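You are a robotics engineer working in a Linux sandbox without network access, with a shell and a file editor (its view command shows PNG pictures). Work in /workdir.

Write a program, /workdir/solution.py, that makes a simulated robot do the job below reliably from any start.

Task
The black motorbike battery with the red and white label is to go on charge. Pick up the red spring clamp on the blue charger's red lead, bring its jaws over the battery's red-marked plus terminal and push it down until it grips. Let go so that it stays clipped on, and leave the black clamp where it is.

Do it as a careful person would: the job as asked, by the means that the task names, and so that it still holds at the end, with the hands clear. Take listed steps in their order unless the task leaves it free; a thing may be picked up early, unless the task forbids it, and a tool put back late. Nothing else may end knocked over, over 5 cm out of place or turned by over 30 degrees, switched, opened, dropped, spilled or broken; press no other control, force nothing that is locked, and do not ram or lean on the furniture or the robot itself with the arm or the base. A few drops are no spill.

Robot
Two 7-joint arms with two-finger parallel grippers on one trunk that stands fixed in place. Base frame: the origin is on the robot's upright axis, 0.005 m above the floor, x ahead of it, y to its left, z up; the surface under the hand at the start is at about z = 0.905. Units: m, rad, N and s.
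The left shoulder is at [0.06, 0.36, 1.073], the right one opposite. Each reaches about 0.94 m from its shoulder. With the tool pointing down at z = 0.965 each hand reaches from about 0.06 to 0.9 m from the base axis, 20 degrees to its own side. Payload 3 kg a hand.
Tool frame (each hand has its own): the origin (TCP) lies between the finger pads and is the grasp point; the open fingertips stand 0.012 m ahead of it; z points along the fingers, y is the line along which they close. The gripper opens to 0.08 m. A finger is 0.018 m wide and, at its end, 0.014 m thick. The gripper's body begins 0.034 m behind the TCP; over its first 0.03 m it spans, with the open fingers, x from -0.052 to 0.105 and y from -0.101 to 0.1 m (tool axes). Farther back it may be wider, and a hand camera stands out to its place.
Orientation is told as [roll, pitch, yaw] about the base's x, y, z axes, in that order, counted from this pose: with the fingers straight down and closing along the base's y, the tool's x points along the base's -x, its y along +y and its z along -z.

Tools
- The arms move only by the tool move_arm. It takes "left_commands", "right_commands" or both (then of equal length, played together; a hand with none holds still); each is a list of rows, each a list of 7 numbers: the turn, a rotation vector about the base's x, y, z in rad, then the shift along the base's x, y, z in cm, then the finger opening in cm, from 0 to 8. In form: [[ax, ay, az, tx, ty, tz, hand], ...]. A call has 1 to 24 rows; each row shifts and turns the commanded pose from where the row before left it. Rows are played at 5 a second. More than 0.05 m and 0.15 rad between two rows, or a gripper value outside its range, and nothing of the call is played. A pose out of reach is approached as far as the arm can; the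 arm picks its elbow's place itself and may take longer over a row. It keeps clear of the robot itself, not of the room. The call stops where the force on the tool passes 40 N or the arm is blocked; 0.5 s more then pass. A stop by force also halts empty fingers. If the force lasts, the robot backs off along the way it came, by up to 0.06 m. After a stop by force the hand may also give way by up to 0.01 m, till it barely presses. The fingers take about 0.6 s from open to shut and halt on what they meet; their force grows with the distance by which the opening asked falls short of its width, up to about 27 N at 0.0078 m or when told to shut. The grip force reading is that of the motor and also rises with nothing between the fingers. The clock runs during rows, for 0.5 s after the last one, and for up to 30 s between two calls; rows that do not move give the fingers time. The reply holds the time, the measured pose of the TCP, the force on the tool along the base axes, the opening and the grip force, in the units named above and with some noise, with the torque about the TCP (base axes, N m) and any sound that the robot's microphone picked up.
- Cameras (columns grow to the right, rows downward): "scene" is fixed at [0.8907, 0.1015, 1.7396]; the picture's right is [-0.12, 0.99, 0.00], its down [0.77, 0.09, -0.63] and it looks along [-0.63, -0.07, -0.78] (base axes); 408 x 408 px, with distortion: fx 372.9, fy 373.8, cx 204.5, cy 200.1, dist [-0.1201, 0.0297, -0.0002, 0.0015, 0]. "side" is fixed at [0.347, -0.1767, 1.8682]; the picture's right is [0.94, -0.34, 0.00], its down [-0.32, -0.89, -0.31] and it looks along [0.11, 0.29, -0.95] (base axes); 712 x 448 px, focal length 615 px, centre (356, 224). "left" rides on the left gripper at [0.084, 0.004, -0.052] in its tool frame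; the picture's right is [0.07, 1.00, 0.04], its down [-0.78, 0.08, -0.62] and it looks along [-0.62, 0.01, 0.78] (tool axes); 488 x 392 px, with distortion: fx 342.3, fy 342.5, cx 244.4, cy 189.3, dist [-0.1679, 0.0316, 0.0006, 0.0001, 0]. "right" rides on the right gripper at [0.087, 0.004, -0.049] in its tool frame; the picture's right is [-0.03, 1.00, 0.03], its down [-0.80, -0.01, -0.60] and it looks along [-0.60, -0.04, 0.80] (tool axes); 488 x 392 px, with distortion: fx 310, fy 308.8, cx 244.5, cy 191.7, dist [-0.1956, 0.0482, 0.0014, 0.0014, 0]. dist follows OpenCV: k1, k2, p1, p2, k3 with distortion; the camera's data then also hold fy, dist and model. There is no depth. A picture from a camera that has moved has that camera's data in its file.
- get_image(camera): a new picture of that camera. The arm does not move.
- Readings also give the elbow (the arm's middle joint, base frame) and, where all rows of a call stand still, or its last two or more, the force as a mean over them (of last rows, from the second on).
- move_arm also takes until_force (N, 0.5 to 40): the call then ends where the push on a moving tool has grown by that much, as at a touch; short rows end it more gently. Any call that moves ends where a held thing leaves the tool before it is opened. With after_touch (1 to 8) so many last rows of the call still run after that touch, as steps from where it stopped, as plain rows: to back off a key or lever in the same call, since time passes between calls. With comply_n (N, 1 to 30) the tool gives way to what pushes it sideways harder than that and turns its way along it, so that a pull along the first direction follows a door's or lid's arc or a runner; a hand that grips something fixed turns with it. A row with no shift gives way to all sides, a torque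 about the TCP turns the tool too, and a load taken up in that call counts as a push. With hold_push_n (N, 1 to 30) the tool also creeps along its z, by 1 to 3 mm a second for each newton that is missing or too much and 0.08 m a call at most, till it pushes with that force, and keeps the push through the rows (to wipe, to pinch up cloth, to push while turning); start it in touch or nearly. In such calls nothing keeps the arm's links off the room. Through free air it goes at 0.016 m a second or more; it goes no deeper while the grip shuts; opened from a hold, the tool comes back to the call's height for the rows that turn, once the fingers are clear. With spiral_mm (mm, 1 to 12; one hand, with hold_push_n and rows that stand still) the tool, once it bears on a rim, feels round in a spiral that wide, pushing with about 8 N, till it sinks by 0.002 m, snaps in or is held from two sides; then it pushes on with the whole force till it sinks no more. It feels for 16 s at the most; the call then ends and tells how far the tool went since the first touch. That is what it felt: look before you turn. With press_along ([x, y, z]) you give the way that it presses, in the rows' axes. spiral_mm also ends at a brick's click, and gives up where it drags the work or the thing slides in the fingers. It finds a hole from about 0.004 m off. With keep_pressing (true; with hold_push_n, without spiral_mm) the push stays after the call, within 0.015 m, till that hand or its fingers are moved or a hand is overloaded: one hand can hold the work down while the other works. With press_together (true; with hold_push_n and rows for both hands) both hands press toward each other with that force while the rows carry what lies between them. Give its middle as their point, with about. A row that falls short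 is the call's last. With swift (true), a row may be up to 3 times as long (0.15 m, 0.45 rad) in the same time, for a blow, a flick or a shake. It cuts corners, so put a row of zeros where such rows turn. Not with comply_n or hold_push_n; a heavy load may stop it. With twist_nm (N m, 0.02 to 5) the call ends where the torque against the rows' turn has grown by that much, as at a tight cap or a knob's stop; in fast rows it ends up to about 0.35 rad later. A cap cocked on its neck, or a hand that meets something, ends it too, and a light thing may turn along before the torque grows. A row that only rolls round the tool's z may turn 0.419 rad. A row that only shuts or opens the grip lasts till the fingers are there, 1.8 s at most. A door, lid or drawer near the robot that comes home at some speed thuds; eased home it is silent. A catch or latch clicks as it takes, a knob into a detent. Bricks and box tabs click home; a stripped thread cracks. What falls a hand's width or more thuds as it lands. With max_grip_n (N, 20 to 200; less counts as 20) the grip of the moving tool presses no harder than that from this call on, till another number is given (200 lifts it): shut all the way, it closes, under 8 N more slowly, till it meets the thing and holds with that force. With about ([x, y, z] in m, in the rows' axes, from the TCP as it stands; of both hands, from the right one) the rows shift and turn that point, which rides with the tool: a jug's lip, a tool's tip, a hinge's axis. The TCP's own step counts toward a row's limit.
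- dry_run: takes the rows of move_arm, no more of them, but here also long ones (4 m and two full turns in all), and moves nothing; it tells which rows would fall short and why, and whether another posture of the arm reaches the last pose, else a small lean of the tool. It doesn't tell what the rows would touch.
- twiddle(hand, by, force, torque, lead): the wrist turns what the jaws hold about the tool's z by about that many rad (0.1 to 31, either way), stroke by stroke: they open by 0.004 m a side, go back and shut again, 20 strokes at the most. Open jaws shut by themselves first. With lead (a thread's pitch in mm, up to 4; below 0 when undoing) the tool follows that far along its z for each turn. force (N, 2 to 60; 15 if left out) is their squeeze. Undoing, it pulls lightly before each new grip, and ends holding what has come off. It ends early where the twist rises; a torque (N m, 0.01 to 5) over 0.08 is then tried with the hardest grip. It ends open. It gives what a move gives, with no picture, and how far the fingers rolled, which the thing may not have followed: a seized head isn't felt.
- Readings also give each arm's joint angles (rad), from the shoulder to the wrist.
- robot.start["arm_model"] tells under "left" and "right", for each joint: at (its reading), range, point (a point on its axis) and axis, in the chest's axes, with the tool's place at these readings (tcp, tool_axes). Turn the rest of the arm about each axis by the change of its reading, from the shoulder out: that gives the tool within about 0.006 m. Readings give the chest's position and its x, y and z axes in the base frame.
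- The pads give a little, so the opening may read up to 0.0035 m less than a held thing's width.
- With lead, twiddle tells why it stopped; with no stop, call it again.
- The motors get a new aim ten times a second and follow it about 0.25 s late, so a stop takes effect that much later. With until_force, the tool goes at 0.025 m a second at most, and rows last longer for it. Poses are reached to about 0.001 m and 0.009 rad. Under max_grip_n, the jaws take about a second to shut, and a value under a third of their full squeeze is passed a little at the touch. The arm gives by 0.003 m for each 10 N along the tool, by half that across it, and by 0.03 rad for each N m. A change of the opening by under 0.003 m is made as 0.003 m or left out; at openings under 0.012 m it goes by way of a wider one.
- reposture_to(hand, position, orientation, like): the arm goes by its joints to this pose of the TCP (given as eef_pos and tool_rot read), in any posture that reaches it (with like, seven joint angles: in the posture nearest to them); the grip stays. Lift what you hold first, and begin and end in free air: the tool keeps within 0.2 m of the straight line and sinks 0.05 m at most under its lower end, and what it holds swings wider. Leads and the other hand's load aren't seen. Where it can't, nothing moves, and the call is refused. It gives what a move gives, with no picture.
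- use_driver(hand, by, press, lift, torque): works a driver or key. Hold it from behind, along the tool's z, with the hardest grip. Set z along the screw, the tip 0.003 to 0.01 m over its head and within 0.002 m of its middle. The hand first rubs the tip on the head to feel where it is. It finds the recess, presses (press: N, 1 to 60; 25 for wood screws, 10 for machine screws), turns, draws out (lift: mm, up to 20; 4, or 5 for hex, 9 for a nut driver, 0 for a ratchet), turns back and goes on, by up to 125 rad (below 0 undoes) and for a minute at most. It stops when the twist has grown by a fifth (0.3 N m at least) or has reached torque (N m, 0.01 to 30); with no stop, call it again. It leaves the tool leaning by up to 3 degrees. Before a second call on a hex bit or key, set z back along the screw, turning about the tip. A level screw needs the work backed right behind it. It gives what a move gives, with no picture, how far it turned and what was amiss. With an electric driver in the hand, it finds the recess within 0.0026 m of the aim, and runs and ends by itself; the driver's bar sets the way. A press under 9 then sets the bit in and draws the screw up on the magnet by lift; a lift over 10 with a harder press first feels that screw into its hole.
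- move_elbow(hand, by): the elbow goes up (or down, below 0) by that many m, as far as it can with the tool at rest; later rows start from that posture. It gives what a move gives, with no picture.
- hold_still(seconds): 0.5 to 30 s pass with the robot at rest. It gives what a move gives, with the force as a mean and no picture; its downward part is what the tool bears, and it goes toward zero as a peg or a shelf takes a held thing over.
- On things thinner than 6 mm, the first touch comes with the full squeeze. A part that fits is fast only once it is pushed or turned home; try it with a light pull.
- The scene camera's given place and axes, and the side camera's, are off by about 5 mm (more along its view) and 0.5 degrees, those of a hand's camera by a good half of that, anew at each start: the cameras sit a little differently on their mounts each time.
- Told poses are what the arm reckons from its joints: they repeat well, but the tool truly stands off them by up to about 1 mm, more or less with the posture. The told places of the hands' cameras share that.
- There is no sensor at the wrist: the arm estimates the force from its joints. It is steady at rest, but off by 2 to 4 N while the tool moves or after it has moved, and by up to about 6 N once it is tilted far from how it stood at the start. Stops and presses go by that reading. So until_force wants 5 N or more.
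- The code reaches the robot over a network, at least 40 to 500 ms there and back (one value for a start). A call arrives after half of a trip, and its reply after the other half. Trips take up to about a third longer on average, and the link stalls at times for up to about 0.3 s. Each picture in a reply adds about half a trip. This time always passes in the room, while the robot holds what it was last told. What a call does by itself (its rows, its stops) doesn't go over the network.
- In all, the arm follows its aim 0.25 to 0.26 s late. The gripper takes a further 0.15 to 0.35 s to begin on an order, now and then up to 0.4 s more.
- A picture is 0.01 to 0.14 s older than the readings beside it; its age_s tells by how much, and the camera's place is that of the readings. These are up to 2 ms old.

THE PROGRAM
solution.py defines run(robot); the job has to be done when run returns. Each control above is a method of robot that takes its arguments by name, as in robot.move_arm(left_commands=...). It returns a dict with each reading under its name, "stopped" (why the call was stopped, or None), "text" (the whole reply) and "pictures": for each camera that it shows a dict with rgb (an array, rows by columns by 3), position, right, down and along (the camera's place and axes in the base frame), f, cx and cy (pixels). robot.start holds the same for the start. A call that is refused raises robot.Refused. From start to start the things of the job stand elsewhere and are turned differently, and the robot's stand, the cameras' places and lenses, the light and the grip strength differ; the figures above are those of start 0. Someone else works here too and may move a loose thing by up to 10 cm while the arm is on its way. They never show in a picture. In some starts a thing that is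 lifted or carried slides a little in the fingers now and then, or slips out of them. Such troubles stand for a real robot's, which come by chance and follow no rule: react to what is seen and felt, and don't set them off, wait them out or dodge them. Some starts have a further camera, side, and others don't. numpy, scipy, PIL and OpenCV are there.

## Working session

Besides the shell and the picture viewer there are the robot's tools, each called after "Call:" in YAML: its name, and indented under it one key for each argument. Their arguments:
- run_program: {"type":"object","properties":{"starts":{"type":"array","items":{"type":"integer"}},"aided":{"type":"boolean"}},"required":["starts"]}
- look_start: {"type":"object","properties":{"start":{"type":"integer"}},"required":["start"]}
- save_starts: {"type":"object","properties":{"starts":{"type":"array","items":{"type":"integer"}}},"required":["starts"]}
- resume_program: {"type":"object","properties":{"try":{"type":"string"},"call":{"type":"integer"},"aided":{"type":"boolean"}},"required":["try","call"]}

Start 0 reads:
time_s: 0.0
left_eef_pos: [0.5872, 0.3011, 1.2231]
left_tool_rot: [0.0, 0.0, 0.0]
left_wrist_force: [0.0, 0.0, 0.0]
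left_wrist_torque: [0.0, 0.0, 0.0]
left_finger_gap: 0.08
left_gripper_force: 0.2
left_joint angles: [0.079, -0.098, 0.031, 1.792, 0.003, 1.447, 0.11]
left_elbow: [0.111, 0.3531, 1.3962]
right_eef_pos: [0.5177, -0.2024, 1.2517]
right_tool_rot: [0.0, 0.0, 0.0]
right_wrist_force: [0.0, 0.0, 0.0]
right_wrist_torque: [0.0, 0.0, 0.0]
right_finger_gap: 0.08
right_gripper_force: 0.1
right_joint angles: [0.171, -0.234, 0.138, 1.862, 0.031, 1.51, 0.304]
right_elbow: [0.064, -0.348, 1.3991]
chest position: [-0.0, -0.0, 1.073]
chest axes: [[1.0, 0.0001, 0.0], [-0.0001, 1.0, 0.0], [0.0, 0.0, 1.0]]
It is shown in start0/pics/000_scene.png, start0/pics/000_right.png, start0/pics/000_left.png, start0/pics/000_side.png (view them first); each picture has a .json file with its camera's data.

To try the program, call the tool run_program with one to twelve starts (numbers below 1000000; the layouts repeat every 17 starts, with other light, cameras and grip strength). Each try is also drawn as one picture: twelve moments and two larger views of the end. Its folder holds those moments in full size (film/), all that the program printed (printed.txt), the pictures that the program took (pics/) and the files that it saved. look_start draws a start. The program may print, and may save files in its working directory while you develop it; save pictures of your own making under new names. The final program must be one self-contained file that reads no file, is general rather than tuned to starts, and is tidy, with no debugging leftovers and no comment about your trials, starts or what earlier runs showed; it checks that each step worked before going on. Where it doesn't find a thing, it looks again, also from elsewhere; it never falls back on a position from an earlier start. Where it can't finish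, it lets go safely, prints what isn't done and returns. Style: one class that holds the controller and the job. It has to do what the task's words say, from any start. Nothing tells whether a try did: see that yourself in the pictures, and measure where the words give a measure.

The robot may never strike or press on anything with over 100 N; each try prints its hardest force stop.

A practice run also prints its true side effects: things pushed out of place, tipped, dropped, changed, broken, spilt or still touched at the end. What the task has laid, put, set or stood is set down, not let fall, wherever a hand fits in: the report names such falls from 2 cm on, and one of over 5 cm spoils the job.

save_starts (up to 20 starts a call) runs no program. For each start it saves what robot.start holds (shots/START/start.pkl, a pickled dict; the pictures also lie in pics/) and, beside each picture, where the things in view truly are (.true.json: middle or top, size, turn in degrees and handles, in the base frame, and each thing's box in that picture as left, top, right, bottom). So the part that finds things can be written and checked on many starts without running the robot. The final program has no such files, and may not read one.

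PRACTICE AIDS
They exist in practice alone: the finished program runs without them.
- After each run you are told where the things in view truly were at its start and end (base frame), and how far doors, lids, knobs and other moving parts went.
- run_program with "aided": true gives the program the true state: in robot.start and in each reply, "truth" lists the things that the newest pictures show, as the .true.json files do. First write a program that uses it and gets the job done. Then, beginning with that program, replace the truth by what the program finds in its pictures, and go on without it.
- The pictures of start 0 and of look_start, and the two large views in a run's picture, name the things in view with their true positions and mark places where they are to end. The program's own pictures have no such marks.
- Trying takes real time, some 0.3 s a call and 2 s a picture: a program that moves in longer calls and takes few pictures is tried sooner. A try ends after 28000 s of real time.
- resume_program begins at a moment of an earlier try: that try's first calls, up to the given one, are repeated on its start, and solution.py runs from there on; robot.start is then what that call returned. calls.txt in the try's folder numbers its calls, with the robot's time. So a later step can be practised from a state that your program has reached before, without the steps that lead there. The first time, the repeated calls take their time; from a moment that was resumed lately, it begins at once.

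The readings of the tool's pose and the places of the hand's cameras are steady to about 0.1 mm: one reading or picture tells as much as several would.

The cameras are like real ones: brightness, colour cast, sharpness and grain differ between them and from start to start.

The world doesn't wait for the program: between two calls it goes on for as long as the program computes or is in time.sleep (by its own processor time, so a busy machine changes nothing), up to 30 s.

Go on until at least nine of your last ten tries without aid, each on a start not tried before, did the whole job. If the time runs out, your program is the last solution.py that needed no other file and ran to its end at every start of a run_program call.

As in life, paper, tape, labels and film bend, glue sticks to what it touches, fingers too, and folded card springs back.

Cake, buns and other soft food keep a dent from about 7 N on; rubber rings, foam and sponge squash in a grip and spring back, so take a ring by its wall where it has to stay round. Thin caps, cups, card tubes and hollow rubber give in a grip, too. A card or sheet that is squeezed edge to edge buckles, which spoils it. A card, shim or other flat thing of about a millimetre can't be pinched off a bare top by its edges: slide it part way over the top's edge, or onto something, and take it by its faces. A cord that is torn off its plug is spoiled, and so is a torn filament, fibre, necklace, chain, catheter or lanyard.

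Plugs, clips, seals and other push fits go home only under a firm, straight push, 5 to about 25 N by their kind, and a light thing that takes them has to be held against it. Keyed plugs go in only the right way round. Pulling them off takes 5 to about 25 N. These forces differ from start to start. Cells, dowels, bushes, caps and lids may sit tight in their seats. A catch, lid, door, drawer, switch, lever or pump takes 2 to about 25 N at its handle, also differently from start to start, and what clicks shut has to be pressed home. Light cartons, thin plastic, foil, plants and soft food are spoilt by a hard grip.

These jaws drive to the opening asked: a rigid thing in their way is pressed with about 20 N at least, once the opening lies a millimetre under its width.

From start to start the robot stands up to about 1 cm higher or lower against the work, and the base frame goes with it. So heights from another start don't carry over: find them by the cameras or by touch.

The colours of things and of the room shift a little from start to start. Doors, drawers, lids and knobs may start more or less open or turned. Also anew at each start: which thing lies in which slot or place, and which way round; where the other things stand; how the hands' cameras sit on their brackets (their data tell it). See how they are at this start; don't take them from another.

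```bash
cd /workdir && ls -laR . | head -50 && for f in start0/pics/*.json; do echo $f; cat $f; echo; done; nproc; free -g; python3 -c "import cv2, scipy, numpy, sys; print(sys.version, cv2.__version__, scipy.__version__, numpy.__version__)"; pip list 2>/dev/null
```

```text
.:
total 16
drwxr-xr-x  4 agent agent 4096 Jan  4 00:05 .
drwxr-xr-x 22 root  root  4096 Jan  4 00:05 ..
drwxr-xr-x  2 agent agent 4096 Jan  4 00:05 pics
drwxr-xr-x  3 agent agent 4096 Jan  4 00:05 start0

./pics:
total 8
drwxr-xr-x 2 agent agent 4096 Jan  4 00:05 .
drwxr-xr-x 4 agent agent 4096 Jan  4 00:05 ..

./start0:
total 12
drwxr-xr-x 3 agent agent 4096 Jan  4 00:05 .
drwxr-xr-x 4 agent agent 4096 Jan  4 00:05 ..
drwxr-xr-x 2 agent agent 4096 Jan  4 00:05 pics

./start0/pics:
total 1272
drwxr-xr-x 2 agent agent   4096 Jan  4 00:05 .
drwxr-xr-x 3 agent agent   4096 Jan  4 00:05 ..
-rw-r--r-- 1 agent agent    274 Jan  1  1970 000_left.json
-rw-r--r-- 1 agent agent 258950 Jan  1  1970 000_left.png
-rw-r--r-- 1 agent agent    279 Jan  1  1970 000_right.json
-rw-r--r-- 1 agent agent 291192 Jan  1  1970 000_right.png
-rw-r--r-- 1 agent agent    276 Jan  1  1970 000_scene.json
-rw-r--r-- 1 agent agent 229187 Jan  1  1970 000_scene.png
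-rw-r--r-- 1 agent agent    198 Jan  1  1970 000_side.json
-rw-r--r-- 1 agent agent 490574 Jan  1  1970 000_side.png
start0/pics/000_left.json
{"position": [0.5027, 0.3043, 1.2748], "right": [-0.075, 0.9962, -0.0442], "down": [0.779, 0.0862, 0.621], "along": [0.6225, 0.0122, -0.7825], "f": 342.3, "cx": 244.4, "cy": 189.3, "fy": 342.5, "dist": [-0.1679, 0.0316, 0.0006, 0.0001, 0], "model": "radial", "age_s": 0.018}
start0/pics/000_right.json
{"position": [0.4316, -0.1981, 1.3003], "right": [0.0297, 0.9991, -0.0298], "down": [0.7987, -0.0058, 0.6018], "along": [0.6011, -0.0416, -0.7981], "f": 310.0, "cx": 244.5, "cy": 191.7, "fy": 308.8, "dist": [-0.1956, 0.0482, 0.0014, 0.0014, 0], "model": "radial", "age_s": 0.045}
start0/pics/000_scene.json
{"position": [0.8907, 0.1015, 1.7396], "right": [-0.1183, 0.993, 0.0], "down": [0.7712, 0.0919, -0.6299], "along": [-0.6255, -0.0745, -0.7767], "f": 372.9, "cx": 204.5, "cy": 200.1, "fy": 373.8, "dist": [-0.1201, 0.0297, -0.0002, 0.0015, 0], "model": "radial", "age_s": 0.044}
start0/pics/000_side.json
{"position": [0.347, -0.1767, 1.8682], "right": [0.9409, -0.3386, 0.0], "down": [-0.3215, -0.8935, -0.3134], "along": [0.1061, 0.2949, -0.9496], "f": 615.4, "cx": 356.0, "cy": 224.0, "age_s": 0.032}
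2
               total        used        free      shared  buff/cache   available
Mem:               3           0           3           0           0           3
Swap:              0           0           0
3.13.15 (main, Aug  5 2026, 12:25:43) [GCC 15.3.0] 4.12.0 1.16.1 2.3.5
```

View /workdir/start0/pics/000_scene.png

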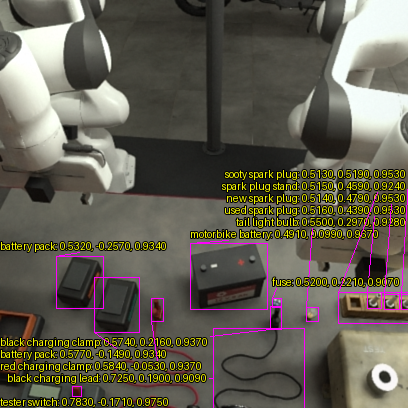

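View /workdir/start0/pics/000_right.png

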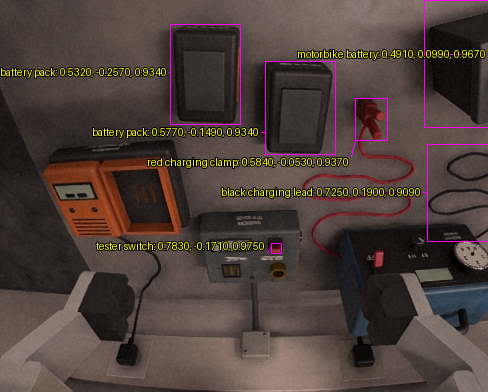

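View /workdir/start0/pics/000_left.png

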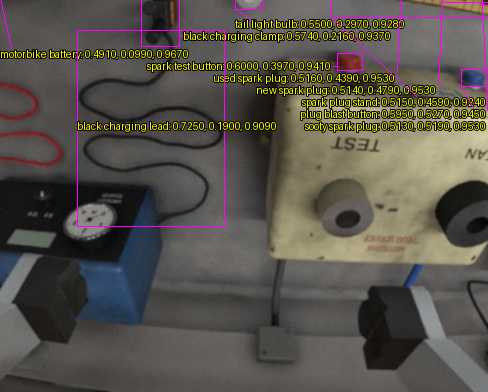

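View /workdir/start0/pics/000_side.png

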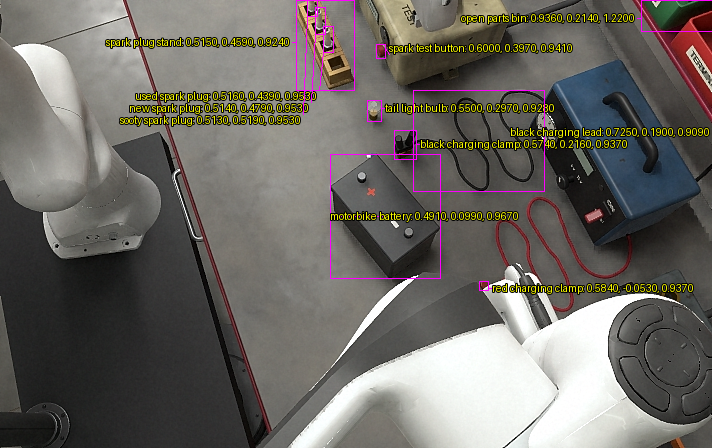

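Call:
save_starts:
  starts: [0,1,2,3,4,5,6,7,8,9,10,11,12,13,14,15,16]

```text
shots/0: start.pkl, pics/000_scene.true.json, pics/000_right.true.json, pics/000_left.true.json, pics/000_side.true.json
shots/1: start.pkl, pics/000_scene.true.json, pics/000_right.true.json, pics/000_left.true.json, pics/000_side.true.json
shots/2: start.pkl, pics/000_scene.true.json, pics/000_right.true.json, pics/000_left.true.json, pics/000_side.true.json
shots/3: start.pkl, pics/000_scene.true.json, pics/000_right.true.json, pics/000_left.true.json, pics/000_side.true.json
shots/4: start.pkl, pics/000_scene.true.json, pics/000_right.true.json, pics/000_left.true.json, pics/000_side.true.json
shots/5: start.pkl, pics/000_scene.true.json, pics/000_right.true.json, pics/000_left.true.json, pics/000_side.true.json
shots/6: start.pkl, pics/000_scene.true.json, pics/000_right.true.json, pics/000_left.true.json, pics/000_side.true.json
shots/7: start.pkl, pics/000_scene.true.json, pics/000_right.true.json, pics/000_left.true.json, pics/000_side.true.json
shots/8: start.pkl, pics/000_scene.true.json, pics/000_right.true.json, pics/000_left.true.json, pics/000_side.true.json
shots/9: start.pkl, pics/000_scene.true.json, pics/000_right.true.json, pics/000_left.true.json, pics/000_side.true.json
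shots/10: start.pkl, pics/000_scene.true.json, pics/000_right.true.json, pics/000_left.true.json, pics/000_side.true.json
shots/11: start.pkl, pics/000_scene.true.json, pics/000_right.true.json, pics/000_left.true.json, pics/000_side.true.json
shots/12: start.pkl, pics/000_scene.true.json, pics/000_right.true.json, pics/000_left.true.json, pics/000_side.true.json
shots/13: start.pkl, pics/000_scene.true.json, pics/000_right.true.json, pics/000_left.true.json, pics/000_side.true.json
shots/14: start.pkl, pics/000_scene.true.json, pics/000_right.true.json, pics/000_left.true.json, pics/000_side.true.json
shots/15: start.pkl, pics/000_scene.true.json, pics/000_right.true.json, pics/000_left.true.json, pics/000_side.true.json
shots/16: start.pkl, pics/000_scene.true.json, pics/000_right.true.json, pics/000_left.true.json, pics/000_side.true.json
```

```bash
cd /workdir && ls shots/0 shots/0/pics && cat shots/0/pics/000_scene.true.json && echo && cat shots/0/pics/000_right.true.json && python3 -c "
import pickle
d=pickle.load(open('shots/0/start.pkl','rb'))
for k,v in d.items():
    if k=='pictures':
        for c,p in v.items(): print(c,{a:(b.shape if a=='rgb' else b) for a,b in p.items()})
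    else: print(k,repr(v))
"
```

```text
shots/0:
pics
start.pkl

shots/0/pics:
000_left.json
000_left.png
000_left.true.json
000_right.json
000_right.png
000_right.true.json
000_scene.json
000_scene.png
000_scene.true.json
000_side.json
000_side.png
000_side.true.json
{"time_s": 0.0, "things": [{"name": "motorbike battery", "centre": [0.491, 0.099, 0.967], "size": [0.153, 0.09, 0.124], "yaw": 108.0, "tilt": 0, "foot_top_z": [0.905, 1.029], "box": [190, 243, 267, 309]}, {"name": "tail light bulb", "centre": [0.55, 0.297, 0.928], "size": [0.024, 0.024, 0.047], "yaw": -133.0, "tilt": 0, "foot_top_z": [0.905, 0.952], "box": [306, 307, 318, 321]}, {"name": "black charging clamp", "centre": [0.574, 0.216, 0.937], "size": [0.022, 0.032, 0.065], "yaw": -88.0, "tilt": 0, "foot_top_z": [0.905, 0.97], "box": [270, 306, 281, 329]}, {"name": "spark test button", "centre": [0.6, 0.397, 0.941], "handles": [[0.594, 0.397, 0.941]], "moves": "slides", "axis": [1.0, 0.04, 0.0], "now": -0.0, "shut_open": [0.0, 0.005]}, {"name": "used spark plug", "centre": [0.516, 0.439, 0.953], "size": [0.02, 0.017, 0.081], "yaw": -88.0, "tilt": 0, "foot_top_z": [0.913, 0.994], "box": [367, 292, 381, 308]}, {"name": "battery pack", "centre": [0.532, -0.257, 0.934], "size": [0.072, 0.11, 0.058], "yaw": -94.0, "tilt": 0, "foot_top_z": [0.905, 0.963], "box": [56, 256, 103, 308]}, {"name": "battery pack", "centre": [0.577, -0.149, 0.934], "size": [0.072, 0.11, 0.058], "yaw": -92.0, "tilt": 0, "foot_top_z": [0.905, 0.963], "box": [94, 277, 139, 332]}, {"name": "fuse", "centre": [0.52, 0.221, 0.907], "size": [0.019, 0.02, 0.005], "yaw": -110.0, "tilt": 0, "foot_top_z": [0.905, 0.91], "box": [272, 298, 281, 307]}, {"name": "new spark plug", "centre": [0.514, 0.479, 0.953], "size": [0.02, 0.017, 0.081], "yaw": -88.0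, "tilt": 0, "foot_top_z": [0.913, 0.994], "box": [384, 294, 399, 309]}, {"name": "spark plug stand", "centre": [0.515, 0.459, 0.924], "size": [0.17, 0.05, 0.038], "yaw": -88.0, "tilt": 0, "foot_top_z": [0.905, 0.943], "box": [338, 292, 416, 323]}, {"name": "red charging clamp", "centre": [0.584, -0.053, 0.937], "size": [0.022, 0.032, 0.065], "yaw": -88.0, "tilt": 0, "foot_top_z": [0.905, 0.97], "box": [151, 298, 163, 321]}, {"name": "plug blast button", "centre": [0.595, 0.527, 0.945], "handles": [[0.59, 0.527, 0.945]], "moves": "slides", "axis": [1.0, 0.04, 0.0], "now": -0.0, "shut_open": [0.0, 0.005]}, {"name": "open parts bin", "centre": [0.936, 0.214, 1.22], "size": [0.135, 0.115, 0.05], "yaw": -88.0, "tilt": 0, "foot_top_z": [1.195, 1.245]}, {"name": "black charging lead", "centre": [0.725, 0.19, 0.909], "corners": [[0.678, 0.106, 0.907], [0.847, 0.198, 0.924], [0.716, 0.276, 0.907], [0.592, 0.217, 0.926]], "top_z": 0.934, "box": [213, 328, 304, 417]}, {"name": "sooty spark plug", "centre": [0.513, 0.519, 0.953], "size": [0.02, 0.017, 0.081], "yaw": -88.0, "tilt": 0, "foot_top_z": [0.913, 0.994], "box": [401, 294, 416, 309]}, {"name": "tester switch", "centre": [0.783, -0.171, 0.975], "handles": [[0.78, -0.171, 0.982]], "moves": "turns", "axis": [-0.04, 1.0, 0.0], "pivot": [0.79, -0.171, 0.96], "now": -0.0, "shut_open": [0.0, 50.0], "box": [72, 386, 81, 396]}]}
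{"time_s": 0.0, "things": [{"name": "motorbike battery", "centre": [0.491, 0.099, 0.967], "size": [0.153, 0.09, 0.124], "yaw": 108.0, "tilt": 0, "foot_top_z": [0.905, 1.029], "box": [424, 0, 508, 127]}, {"name": "tail light bulb", "centre": [0.55, 0.297, 0.928], "size": [0.024, 0.024, 0.047], "yaw": -133.0, "tilt": 0, "foot_top_z": [0.905, 0.952]}, {"name": "black charging clamp", "centre": [0.574, 0.216, 0.937], "size": [0.022, 0.032, 0.065], "yaw": -88.0, "tilt": 0, "foot_top_z": [0.905, 0.97]}, {"name": "spark test button", "centre": [0.6, 0.397, 0.941], "handles": [[0.594, 0.397, 0.941]], "moves": "slides", "axis": [1.0, 0.04, 0.0], "now": -0.0, "shut_open": [0.0, 0.005]}, {"name": "used spark plug", "centre": [0.516, 0.439, 0.953], "size": [0.02, 0.017, 0.081], "yaw": -88.0, "tilt": 0, "foot_top_z": [0.913, 0.994]}, {"name": "battery pack", "centre": [0.532, -0.257, 0.934], "size": [0.072, 0.11, 0.058], "yaw": -94.0, "tilt": 0, "foot_top_z": [0.905, 0.963], "box": [170, 24, 240, 124]}, {"name": "battery pack", "centre": [0.577, -0.149, 0.934], "size": [0.072, 0.11, 0.058], "yaw": -92.0, "tilt": 0, "foot_top_z": [0.905, 0.963], "box": [265, 61, 335, 154]}, {"name": "fuse", "centre": [0.52, 0.221, 0.907], "size": [0.019, 0.02, 0.005], "yaw": -110.0, "tilt": 0, "foot_top_z": [0.905, 0.91]}, {"name": "new spark plug", "centre": [0.514, 0.479, 0.953], "size": [0.02, 0.017, 0.081], "yaw": -88.0, "tilt": 0, "foot_top_z": [0.913, 0.994]}, {"name": "spark plug stand", "centre": [0.515, 0.459, 0.924], "size": [0.17, 0.05, 0.038], "yaw": -88.0, "tilt": 0, "foot_top_z": [0.905, 0.943]}, {"name": "red charging clamp", "centre": [0.584, -0.053, 0.937], "size": [0.022, 0.032, 0.065], "yaw": -88.0, "tilt": 0, "foot_top_z": [0.905, 0.97], "box": [355, 98, 387, 140]}, {"name": "plug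 blast button", "centre": [0.595, 0.527, 0.945], "handles": [[0.59, 0.527, 0.945]], "moves": "slides", "axis": [1.0, 0.04, 0.0], "now": -0.0, "shut_open": [0.0, 0.005]}, {"name": "open parts bin", "centre": [0.936, 0.214, 1.22], "size": [0.135, 0.115, 0.05], "yaw": -88.0, "tilt": 0, "foot_top_z": [1.195, 1.245]}, {"name": "black charging lead", "centre": [0.725, 0.19, 0.909], "corners": [[0.678, 0.106, 0.907], [0.847, 0.198, 0.924], [0.716, 0.276, 0.907], [0.592, 0.217, 0.926]], "top_z": 0.934, "box": [427, 144, 510, 241]}, {"name": "sooty spark plug", "centre": [0.513, 0.519, 0.953], "size": [0.02, 0.017, 0.081], "yaw": -88.0, "tilt": 0, "foot_top_z": [0.913, 0.994]}, {"name": "tester switch", "centre": [0.783, -0.171, 0.975], "handles": [[0.78, -0.171, 0.982]], "moves": "turns", "axis": [-0.04, 1.0, 0.0], "pivot": [0.79, -0.171, 0.96], "now": -0.0, "shut_open": [0.0, 50.0], "box": [271, 243, 281, 253]}]}stopped None
text 'time_s: 0.0\nleft_eef_pos: [0.5872, 0.3011, 1.2231]\nleft_tool_rot: [0.0, 0.0, 0.0]\nleft_wrist_force: [0.0, 0.0, 0.0]\nleft_wrist_torque: [0.0, 0.0, 0.0]\nleft_finger_gap: 0.08\nleft_gripper_force: 0.2\nleft_joint angles: [0.079, -0.098, 0.031, 1.792, 0.003, 1.447, 0.11]\nleft_elbow: [0.111, 0.3531, 1.3962]\nright_eef_pos: [0.5177, -0.2024, 1.2517]\nright_tool_rot: [0.0, 0.0, 0.0]\nright_wrist_force: [0.0, 0.0, 0.0]\nright_wrist_torque: [0.0, 0.0, 0.0]\nright_finger_gap: 0.08\nright_gripper_force: 0.1\nright_joint angles: [0.171, -0.234, 0.138, 1.862, 0.031, 1.51, 0.304]\nright_elbow: [0.064, -0.348, 1.3991]\nchest position: [-0.0, -0.0, 1.073]\nchest axes: [[1.0, 0.0001, 0.0], [-0.0001, 1.0, 0.0], [0.0, 0.0, 1.0]]'
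time_s 0.0
left_eef_pos [0.5872, 0.3011, 1.2231]
left_tool_rot [0.0, 0.0, 0.0]
left_wrist_force [0.0, 0.0, 0.0]
left_wrist_torque [0.0, 0.0, 0.0]
left_finger_gap 0.08
left_gripper_force 0.2
left_joint angles [0.079, -0.098, 0.031, 1.792, 0.003, 1.447, 0.11]
left_elbow [0.111, 0.3531, 1.3962]
right_eef_pos [0.5177, -0.2024, 1.2517]
right_tool_rot [0.0, 0.0, 0.0]
right_wrist_force [0.0, 0.0, 0.0]
right_wrist_torque [0.0, 0.0, 0.0]
right_finger_gap 0.08
right_gripper_force 0.1
right_joint angles [0.171, -0.234, 0.138, 1.862, 0.031, 1.51, 0.304]
right_elbow [0.064, -0.348, 1.3991]
chest position [-0.0, -0.0, 1.073]
chest axes [[1.0, 0.0001, 0.0], [-0.0001, 1.0, 0.0], [0.0, 0.0, 1.0]]
scene {'position': array([0.8907, 0.1015, 1.7396]), 'right': array([-0.1183,  0.993 ,  0.    ]), 'down': array([ 0.7712,  0.0919, -0.6299]), 'along': array([-0.6255, -0.0745, -0.7767]), 'f': 372.9, 'cx': 204.5, 'cy': 200.1, 'fy': 373.8, 'dist': array([-0.1201,  0.0297, -0.0002,  0.0015,  0.    ]), 'model': 'radial', 'age_s': 0.044, 'rgb': (408, 408, 3)}
right {'position': array([ 0.4316, -0.1981,  1.3003]), 'right': array([ 0.0297,  0.9991, -0.0298]), 'down': array([ 0.7987, -0.0058,  0.6018]), 'along': array([ 0.6011, -0.0416, -0.7981]), 'f': 310.0, 'cx': 244.5, 'cy': 191.7, 'fy': 308.8, 'dist': array([-0.1956,  0.0482,  0.0014,  0.0014,  0.    ]), 'model': 'radial', 'age_s': 0.045, 'rgb': (392, 488, 3)}
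left {'position': array([0.5027, 0.3043, 1.2748]), 'right': array([-0.075 ,  0.9962, -0.0442]), 'down': array([0.779 , 0.0862, 0.621 ]), 'along': array([ 0.6225,  0.0122, -0.7825]), 'f': 342.3, 'cx': 244.4, 'cy': 189.3, 'fy': 342.5, 'dist': array([-1.679e-01,  3.160e-02,  6.000e-04,  1.000e-04,  0.000e+00]), 'model': 'radial', 'age_s': 0.018, 'rgb': (392, 488, 3)}
side {'position': array([ 0.347 , -0.1767,  1.8682]), 'right': array([ 0.9409, -0.3386,  0.    ]), 'down': array([-0.3215, -0.8935, -0.3134]), 'along': array([ 0.1061,  0.2949, -0.9496]), 'f': 615.4, 'cx': 356.0, 'cy': 224.0, 'age_s': 0.032, 'rgb': (448, 712, 3)}
arm_model {'left': {'at': [0.07819, -0.09774, 0.03159, 1.79176, 0.00297, 1.44758, 0.10961], 'range': [[-2.86234, 2.86234], [-1.72788, 1.72788], [-2.86234, 2.86234], [0.10472, 3.03687], [-2.86234, 2.86234], [-0.57596, 3.12414], [-3.64774, 2.07694]], 'point': [[0.06, 0.36, 0.0], [0.06, 0.36, 0.0], [0.0293, 0.3624, 0.3145], [0.1109, 0.3534, 0.3225], [0.4997, 0.3105, 0.3572], [0.4997, 0.3105, 0.3572], [0.5872, 0.3009, 0.2502]], 'axis': [[0.0, 0.0, -1.0], [0.0782, 0.9969, 0.0], [0.0973, -0.0076, -0.9952], [0.1094, 0.994, 0.0031], [-0.9865, 0.1082, 0.1229], [0.1091, 0.994, 0.0002], [0.0, -0.0002, 1.0]], 'slides': [False, False, False, False, False, False, False], 'tcp': [0.5872, 0.3009, 0.1502], 'tool_axes': [[-1.0, -0.0004, 0.0], [-0.0004, 1.0, 0.0002], [0.0, 0.0002, -1.0]]}, 'right': {'at': [0.17157, -0.2344, 0.1384, 1.86296, 0.03211, 1.51041, 0.30439], 'range': [[-2.86234, 2.86234], [-1.72788, 1.72788], [-2.86234, 2.86234], [0.10472, 3.03687], [-2.86234, 2.86234], [-0.57596, 3.12414], [-3.64774, 2.07694]], 'point': [[0.06, -0.36, 0.0], [0.06, -0.36, 0.0], [-0.0123, -0.3725, 0.3074], [0.0641, -0.3477, 0.3263], [0.4337, -0.2289, 0.3856], [0.4337, -0.2289, 0.3856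], [0.5177, -0.2025, 0.2787]], 'axis': [[0.0, 0.0, 1.0], [-0.1708, 0.9853, 0.0], [-0.2288, -0.0397, 0.9727], [-0.3013, 0.953, -0.032], [0.9523, 0.2991, -0.06], [-0.2997, 0.954, 0.0001], [0.0003, 0.0002, -1.0]], 'slides': [False, False, False, False, False, False, False], 'tcp': [0.5177, -0.2025, 0.1787], 'tool_axes': [[-1.0, 0.0001, -0.0003], [0.0001, 1.0, 0.0002], [0.0003, 0.0002, -1.0]]}}
```

```bash
cd /workdir && mkdir -p dev && cat > dev/ov.py <<'E'
import pickle,json,numpy as np,cv2
from PIL import Image
for s in range(17):
    d=pickle.load(open(f'shots/{s}/start.pkl','rb'))
    t=json.load(open(f'shots/{s}/pics/000_scene.true.json'))['things']
    print(s,d['left_eef_pos'],d['right_eef_pos'],d['left_tool_rot'],d['right_tool_rot'],[ (c,d[c]['rgb'].shape,d[c]['f'],d[c]['position'].round(2).tolist()) for c in ('scene','side') if c in d], d['left']['rgb'].shape,d['left']['f'],d['right']['f'])
    for x in t:
        if x['name'] in('motorbike battery','red charging clamp','black charging clamp'): print('    ',x['name'],x['centre'],x['size'],x['yaw'],x['tilt'],x['foot_top_z'])
    print('    ',[ (x['name'],x['centre']) for x in t if x['name'] in ('battery pack','fuse','tail light bulb')], set(x['name'] for x in t) if s<3 else '')
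for cam in ('scene','side','left','right'):
    ims=[]
    for s in range(17):
        d=pickle.load(open(f'shots/{s}/start.pkl','rb'))
        im=d[cam]['rgb'].copy() if cam in d else np.zeros((400,400,3),np.uint8)
        h,w=im.shape[:2]; k=min(480/w,408/h)
        im=cv2.resize(im,None,fx=k,fy=k,interpolation=cv2.INTER_AREA)
        c=np.zeros((408,480,3),np.uint8); c[:im.shape[0],:im.shape[1]]=im[:408,:480]
        cv2.putText(c,str(s),(5,25),0,0.8,(255,255,0),2); ims.append(c)
    ims.append(ims[0]*0)
    for j in range(2):
        Image.fromarray(np.vstack([np.hstack(ims[j*9+r*3:j*9+r*3+3]) for r in range(3)])).save(f'dev/ov_{cam}{j}.png')
E
python3 dev/ov.py
```

```text
Traceback (most recent call last):
  File "/workdir/dev/ov.py", line 6, in <module>
    print(s,d['left_eef_pos'],d['right_eef_pos'],d['left_tool_rot'],d['right_tool_rot'],[ (c,d[c]['rgb'].shape,d[c]['f'],d[c]['position'].round(2).tolist()) for c in ('scene','side') if c in d], d['left']['rgb'].shape,d['left']['f'],d['right']['f'])
                                                                                                                                                                                                   ~^^^^^^^^
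KeyError: 'left'
```

View /workdir/dev/ov_scene0.png

```text
The path /workdir/dev/ov_scene0.png does not exist. Please provide a valid path.
```

View /workdir/dev/ov_scene1.png

```text
The path /workdir/dev/ov_scene1.png does not exist. Please provide a valid path.
```

```bash
cd /workdir && sed -i "s/^    d=pickle.load(open(f'shots\/{s}\/start.pkl','rb'))/    d=pickle.load(open(f'shots\/{s}\/start.pkl','rb')); d.update(d['pictures'])/; s/^        d=pickle.load(open(f'shots\/{s}\/start.pkl','rb'))/        d=pickle.load(open(f'shots\/{s}\/start.pkl','rb'))['pictures']/" dev/ov.py && python3 dev/ov.py
```

```text
0 [0.5872, 0.3011, 1.2231] [0.5177, -0.2024, 1.2517] [0.0, 0.0, 0.0] [0.0, 0.0, 0.0] [('scene', (408, 408, 3), 372.9, [0.89, 0.1, 1.74]), ('side', (448, 712, 3), 615.4, [0.35, -0.18, 1.87])] (392, 488, 3) 342.3 310.0
     motorbike battery [0.491, 0.099, 0.967] [0.153, 0.09, 0.124] 108.0 0 [0.905, 1.029]
     black charging clamp [0.574, 0.216, 0.937] [0.022, 0.032, 0.065] -88.0 0 [0.905, 0.97]
     red charging clamp [0.584, -0.053, 0.937] [0.022, 0.032, 0.065] -88.0 0 [0.905, 0.97]
     [('tail light bulb', [0.55, 0.297, 0.928]), ('battery pack', [0.532, -0.257, 0.934]), ('battery pack', [0.577, -0.149, 0.934]), ('fuse', [0.52, 0.221, 0.907])] {'red charging clamp', 'sooty spark plug', 'fuse', 'tester switch', 'tail light bulb', 'plug blast button', 'open parts bin', 'battery pack', 'used spark plug', 'new spark plug', 'motorbike battery', 'spark plug stand', 'spark test button', 'black charging lead', 'black charging clamp'}
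1 [0.6474, 0.1705, 1.2236] [0.4686, -0.2089, 1.2454] [0.0, 0.0, 0.0] [0.0, 0.0, 0.0] [('scene', (408, 408, 3), 491.6, [0.51, 0.59, 1.48]), ('side', (448, 712, 3), 615.4, [0.56, -0.2, 1.81])] (392, 488, 3) 290.9 299.4
     motorbike battery [0.616, 0.024, 0.978] [0.153, 0.09, 0.124] -44.0 0 [0.916, 1.04]
     black charging clamp [0.669, 0.131, 0.948] [0.022, 0.032, 0.065] -97.0 0 [0.916, 0.981]
     red charging clamp [0.637, -0.137, 0.948] [0.022, 0.032, 0.065] -97.0 0 [0.916, 0.981]
     [('tail light bulb', [0.656, 0.25, 0.939]), ('fuse', [0.615, 0.139, 0.918]), ('battery pack', [0.616, -0.23, 0.945]), ('battery pack', [0.553, -0.349, 0.945])] {'red charging clamp', 'sooty spark plug', 'fuse', 'battery charger switch', 'tail light bulb', 'plug blast button', 'battery pack', 'used spark plug', 'new spark plug', 'motorbike battery', 'spark plug stand', 'spark test button', 'black charging lead', 'charger voltage dial', 'black charging clamp'}
2 [0.4732, 0.1075, 1.2968] [0.4963, -0.2975, 1.2506] [0.0, -0.002, 0.0] [-0.002, -0.002, -0.002] [('scene', (408, 408, 3), 424.9, [0.25, -0.67, 1.55]), ('side', (448, 712, 3), 552.6, [0.41, -0.12, 1.86])] (392, 488, 3) 341.5 339.1
     motorbike battery [0.371, -0.05, 0.967] [0.153, 0.09, 0.124] -114.0 0 [0.905, 1.029]
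     red charging clamp [0.598, -0.128, 0.937] [0.022, 0.032, 0.065] -97.0 0 [0.905, 0.97]
     black charging clamp [0.629, 0.14, 0.937] [0.022, 0.032, 0.065] -96.0 0 [0.905, 0.97]
     [('battery pack', [0.575, -0.312, 0.934]), ('battery pack', [0.578, -0.221, 0.934]), ('tail light bulb', [0.576, 0.212, 0.928]), ('fuse', [0.61, 0.182, 0.907])] {'red charging clamp', 'tester switch', 'fuse', 'battery charger switch', 'tail light bulb', 'battery pack', 'motorbike battery', 'black charging clamp', 'tool pack charger'}
3 [0.6391, 0.256, 1.2553] [0.5817, -0.2851, 1.2719] [0.0, 0.0, 0.0] [0.0, 0.001, 0.0] [('scene', (408, 408, 3), 506.5, [0.19, -0.7, 1.54]), ('side', (448, 712, 3), 615.4, [0.31, -0.21, 1.93])] (392, 488, 3) 336.9 339.9
     motorbike battery [0.434, -0.035, 0.973] [0.153, 0.09, 0.124] 1.0 0 [0.911, 1.035]
     black charging clamp [0.567, 0.199, 0.943] [0.022, 0.032, 0.065] -89.0 0 [0.911, 0.976]
     [('battery pack', [0.538, -0.291, 0.94]), ('battery pack', [0.565, -0.166, 0.94]), ('tail light bulb', [0.478, 0.3, 0.934])] 
4 [0.5117, 0.1889, 1.2931] [0.4402, -0.2691, 1.2561] [0.0, 0.0, 0.0] [0.0, 0.0, 0.0] [('scene', (408, 408, 3), 486.8, [0.48, 0.84, 1.78]), ('side', (448, 712, 3), 615.4, [0.26, -0.18, 1.84])] (392, 488, 3) 327.1 290.4
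     motorbike battery [0.455, -0.012, 0.966] [0.153, 0.09, 0.124] -144.0 0 [0.904, 1.028]
     black charging clamp [0.669, 0.15, 0.937] [0.022, 0.032, 0.065] -95.0 0 [0.904, 0.969]
     red charging clamp [0.646, -0.119, 0.937] [0.022, 0.032, 0.065] -95.0 0 [0.904, 0.969]
     [('battery pack', [0.556, -0.309, 0.933]), ('tail light bulb', [0.614, 0.219, 0.928]), ('battery pack', [0.628, -0.213, 0.933]), ('fuse', [0.613, 0.175, 0.907])] 
5 [0.6027, 0.2576, 1.2479] [0.5304, -0.2231, 1.2831] [0.0, 0.0, 0.0] [0.0, 0.0, 0.0] [('scene', (408, 408, 3), 511.6, [0.91, 0.13, 1.72]), ('side', (448, 712, 3), 609.2, [0.16, 0.03, 1.88])] (392, 488, 3) 328.3 283.9
     motorbike battery [0.455, 0.086, 0.973] [0.153, 0.09, 0.124] 151.0 0 [0.911, 1.035]
     black charging clamp [0.607, 0.2, 0.944] [0.022, 0.032, 0.065] -90.0 0 [0.911, 0.976]
     red charging clamp [0.606, -0.07, 0.944] [0.022, 0.032, 0.065] -90.0 0 [0.911, 0.976]
     [('tail light bulb', [0.482, 0.289, 0.935]), ('fuse', [0.583, 0.26, 0.914]), ('battery pack', [0.585, -0.255, 0.94]), ('battery pack', [0.595, -0.165, 0.94])] 
6 [0.5445, 0.1886, 1.2238] [0.5427, -0.2391, 1.2297] [0.0, 0.0, 0.002] [0.0, -0.002, 0.002] [('scene', (408, 408, 3), 501.5, [0.73, 0.51, 1.58]), ('side', (448, 712, 3), 615.4, [0.51, -0.01, 1.85])] (392, 488, 3) 332.2 325.3
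     motorbike battery [0.683, 0.027, 0.973] [0.153, 0.09, 0.124] 133.0 0 [0.911, 1.035]
     black charging clamp [0.646, 0.15, 0.944] [0.022, 0.032, 0.065] -91.0 0 [0.911, 0.976]
     red charging clamp [0.643, -0.12, 0.944] [0.022, 0.032, 0.065] -91.0 0 [0.911, 0.976]
     [('tail light bulb', [0.553, 0.177, 0.935]), ('battery pack', [0.632, -0.214, 0.94]), ('battery pack', [0.593, -0.326, 0.94]), ('fuse', [0.591, 0.245, 0.914])] 
7 [0.5194, 0.3049, 1.2768] [0.4664, -0.1336, 1.2549] [0.0, 0.002, 0.0] [0.0, -0.002, 0.0] [('scene', (408, 408, 3), 501.5, [0.81, 0.19, 1.74]), ('side', (448, 712, 3), 549.4, [0.18, 0.12, 1.87])] (392, 488, 3) 376.5 348.7
     motorbike battery [0.401, 0.073, 0.975] [0.153, 0.09, 0.124] -169.0 0 [0.913, 1.037]
     red charging clamp [0.586, -0.069, 0.945] [0.022, 0.032, 0.065] -88.0 0 [0.913, 0.978]
     black charging clamp [0.575, 0.201, 0.945] [0.022, 0.032, 0.065] -87.0 0 [0.913, 0.978]
     [('battery pack', [0.58, -0.164, 0.942]), ('tail light bulb', [0.444, 0.282, 0.936]), ('battery pack', [0.574, -0.255, 0.942]), ('fuse', [0.551, 0.3, 0.915])] 
8 [0.5111, 0.2843, 1.2692] [0.5208, -0.1935, 1.2621] [0.0, 0.0, 0.002] [0.0, 0.0, 0.0] [('scene', (408, 408, 3), 373.6, [0.96, 0.07, 1.67]), ('side', (448, 712, 3), 590.3, [0.37, -0.01, 1.86])] (392, 488, 3) 329.9 305.7
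     motorbike battery [0.499, 0.114, 0.964] [0.153, 0.09, 0.124] -99.0 0 [0.902, 1.026]
     black charging clamp [0.647, 0.196, 0.934] [0.022, 0.032, 0.065] -84.0 0 [0.902, 0.967]
     red charging clamp [0.673, -0.072, 0.934] [0.022, 0.032, 0.065] -84.0 0 [0.902, 0.967]
     [('tail light bulb', [0.557, 0.238, 0.925]), ('battery pack', [0.673, -0.168, 0.931]), ('battery pack', [0.672, -0.258, 0.931]), ('fuse', [0.595, 0.212, 0.904])] 
9 [0.5302, 0.2071, 1.3143] [0.6145, -0.2226, 1.2645] [0.0, 0.0, 0.0] [0.0, 0.0, 0.0] [('scene', (408, 408, 3), 511.6, [0.99, -0.09, 1.73]), ('side', (448, 712, 3), 615.4, [0.93, 0.52, 2.01])] (392, 488, 3) 295.6 340.5
     motorbike battery [0.649, 0.065, 0.976] [0.153, 0.09, 0.124] -167.0 0 [0.914, 1.038]
     red charging clamp [0.677, -0.092, 0.946] [0.022, 0.032, 0.065] -86.0 0 [0.914, 0.979]
     black charging clamp [0.656, 0.177, 0.946] [0.022, 0.032, 0.065] -86.0 0 [0.914, 0.979]
     [('battery pack', [0.674, -0.188, 0.943]), ('battery pack', [0.637, -0.319, 0.943]), ('tail light bulb', [0.588, 0.18, 0.937]), ('fuse', [0.604, 0.252, 0.916])] 
10 [0.5154, 0.3349, 1.2862] [0.4969, -0.1437, 1.2423] [0.002, 0.0, 0.0] [0.0, 0.0, 0.0] [('scene', (408, 408, 3), 491.6, [0.87, 0.29, 1.71]), ('side', (448, 712, 3), 527.3, [0.15, 0.22, 1.85])] (392, 488, 3) 338.7 321.9
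     motorbike battery [0.414, 0.134, 0.97] [0.153, 0.09, 0.124] -40.0 0 [0.908, 1.032]
     red charging clamp [0.644, -0.063, 0.941] [0.022, 0.032, 0.065] -87.0 0 [0.908, 0.973]
     black charging clamp [0.631, 0.206, 0.941] [0.022, 0.032, 0.065] -87.0 0 [0.908, 0.973]
     [('battery pack', [0.639, -0.159, 0.937]), ('battery pack', [0.633, -0.249, 0.937]), ('tail light bulb', [0.577, 0.254, 0.932]), ('fuse', [0.627, 0.304, 0.911])] 
11 [0.4404, 0.2693, 1.2932] [0.6108, -0.2314, 1.2473] [0.0, 0.0, 0.002] [0.0, 0.0, 0.0] [('scene', (408, 408, 3), 349.8, [0.91, 0.05, 1.74]), ('side', (448, 712, 3), 559.4, [0.24, 0.05, 1.86])] (392, 488, 3) 332.0 305.2
     motorbike battery [0.495, 0.066, 0.963] [0.153, 0.09, 0.124] 101.0 0 [0.901, 1.025]
     red charging clamp [0.67, -0.047, 0.933] [0.022, 0.032, 0.065] -84.0 0 [0.901, 0.966]
     black charging clamp [0.642, 0.222, 0.933] [0.022, 0.032, 0.065] -84.0 0 [0.901, 0.966]
     [('battery pack', [0.616, -0.273, 0.93]), ('battery pack', [0.67, -0.143, 0.93]), ('tail light bulb', [0.531, 0.283, 0.924]), ('fuse', [0.584, 0.303, 0.903])] 
12 [0.5752, 0.1705, 1.2888] [0.5792, -0.2932, 1.2546] [0.0, 0.0, 0.0] [0.0, 0.0, 0.0] [('scene', (408, 408, 3), 426.3, [0.91, 0.2, 1.65]), ('side', (448, 712, 3), 590.5, [0.12, -0.15, 1.87])] (392, 488, 3) 333.4 286.0
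     motorbike battery [0.415, 0.022, 0.966] [0.153, 0.09, 0.124] 58.0 0 [0.904, 1.028]
     black charging clamp [0.609, 0.168, 0.936] [0.022, 0.032, 0.065] -92.0 0 [0.904, 0.969]
     red charging clamp [0.602, -0.102, 0.936] [0.022, 0.032, 0.065] -92.0 0 [0.904, 0.969]
     [('battery pack', [0.56, -0.308, 0.933]), ('fuse', [0.906, -0.3, 1.226]), ('fuse', [0.906, -0.273, 1.226]), ('fuse', [0.909, -0.244, 1.226]), ('battery pack', [0.589, -0.197, 0.933]), ('tail light bulb', [0.51, 0.26, 0.927]), ('fuse', [0.571, 0.258, 0.906])] 
13 [0.4907, 0.1919, 1.2327] [0.5235, -0.2964, 1.2093] [0.0, 0.0, 0.0] [0.0, 0.0, 0.0] [('scene', (408, 408, 3), 373.3, [0.92, -0.11, 1.66]), ('side', (448, 712, 3), 485.8, [0.24, 0.03, 1.84])] (392, 488, 3) 341.1 312.9
     motorbike battery [0.442, -0.002, 0.971] [0.153, 0.09, 0.124] 118.0 0 [0.909, 1.033]
     black charging clamp [0.645, 0.209, 0.941] [0.022, 0.032, 0.065] -89.0 0 [0.909, 0.974]
     red charging clamp [0.648, -0.061, 0.941] [0.022, 0.032, 0.065] -90.0 0 [0.909, 0.974]
     [('battery pack', [0.598, -0.257, 0.938]), ('tail light bulb', [0.585, 0.274, 0.932]), ('battery pack', [0.639, -0.156, 0.938]), ('fuse', [0.579, 0.22, 0.911])] 
14 [0.622, 0.2776, 1.2544] [0.5543, -0.2193, 1.2815] [0.0, 0.0, 0.0] [-0.002, -0.002, 0.001] [('scene', (408, 408, 3), 501.6, [0.35, 0.66, 1.52]), ('side', (448, 712, 3), 610.4, [0.37, 0.12, 1.88])] (392, 488, 3) 346.3 303.1
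     motorbike battery [0.575, 0.104, 0.982] [0.153, 0.09, 0.124] -72.0 0 [0.92, 1.044]
     black charging clamp [0.701, 0.195, 0.952] [0.022, 0.032, 0.065] -95.0 0 [0.92, 0.985]
     red charging clamp [0.676, -0.074, 0.952] [0.022, 0.032, 0.065] -95.0 0 [0.92, 0.985]
     [('tail light bulb', [0.639, 0.206, 0.943]), ('fuse', [0.688, 0.276, 0.922]), ('battery pack', [0.602, -0.282, 0.949]), ('battery pack', [0.657, -0.168, 0.949])] 
15 [0.5587, 0.2371, 1.2286] [0.5824, -0.2253, 1.2255] [0.0, 0.0, 0.0] [0.0, 0.0, -0.002] [('scene', (408, 408, 3), 420.4, [0.33, 0.59, 1.59]), ('side', (448, 712, 3), 615.4, [0.15, -0.17, 1.84])] (392, 488, 3) 348.5 306.8
     motorbike battery [0.405, 0.066, 0.967] [0.153, 0.09, 0.124] 0.0 0 [0.905, 1.029]
     black charging clamp [0.608, 0.206, 0.938] [0.022, 0.032, 0.065] -84.0 0 [0.905, 0.97]
     red charging clamp [0.634, -0.062, 0.938] [0.022, 0.032, 0.065] -85.0 0 [0.905, 0.97]
     [('tail light bulb', [0.541, 0.265, 0.929]), ('battery pack', [0.632, -0.249, 0.934]), ('battery pack', [0.633, -0.158, 0.934]), ('fuse', [0.605, 0.298, 0.908])] 
16 [0.4947, 0.3478, 1.2686] [0.5375, -0.1119, 1.2199] [0.0, 0.0, 0.0] [0.0, 0.0, 0.0] [('scene', (408, 408, 3), 501.5, [0.9, 0.2, 1.7]), ('side', (448, 712, 3), 611.6, [0.29, 0.18, 1.84])] (392, 488, 3) 339.7 360.7
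     motorbike battery [0.533, 0.16, 0.972] [0.153, 0.09, 0.124] -97.0 0 [0.91, 1.034]
     red charging clamp [0.634, -0.049, 0.942] [0.022, 0.032, 0.065] -89.0 0 [0.91, 0.975]
     black charging clamp [0.63, 0.221, 0.942] [0.022, 0.032, 0.065] -89.0 0 [0.91, 0.975]
     [('battery pack', [0.625, -0.145, 0.939]), ('battery pack', [0.633, -0.238, 0.939]), ('tail light bulb', [0.581, 0.276, 0.933]), ('fuse', [0.614, 0.318, 0.912])] 
```

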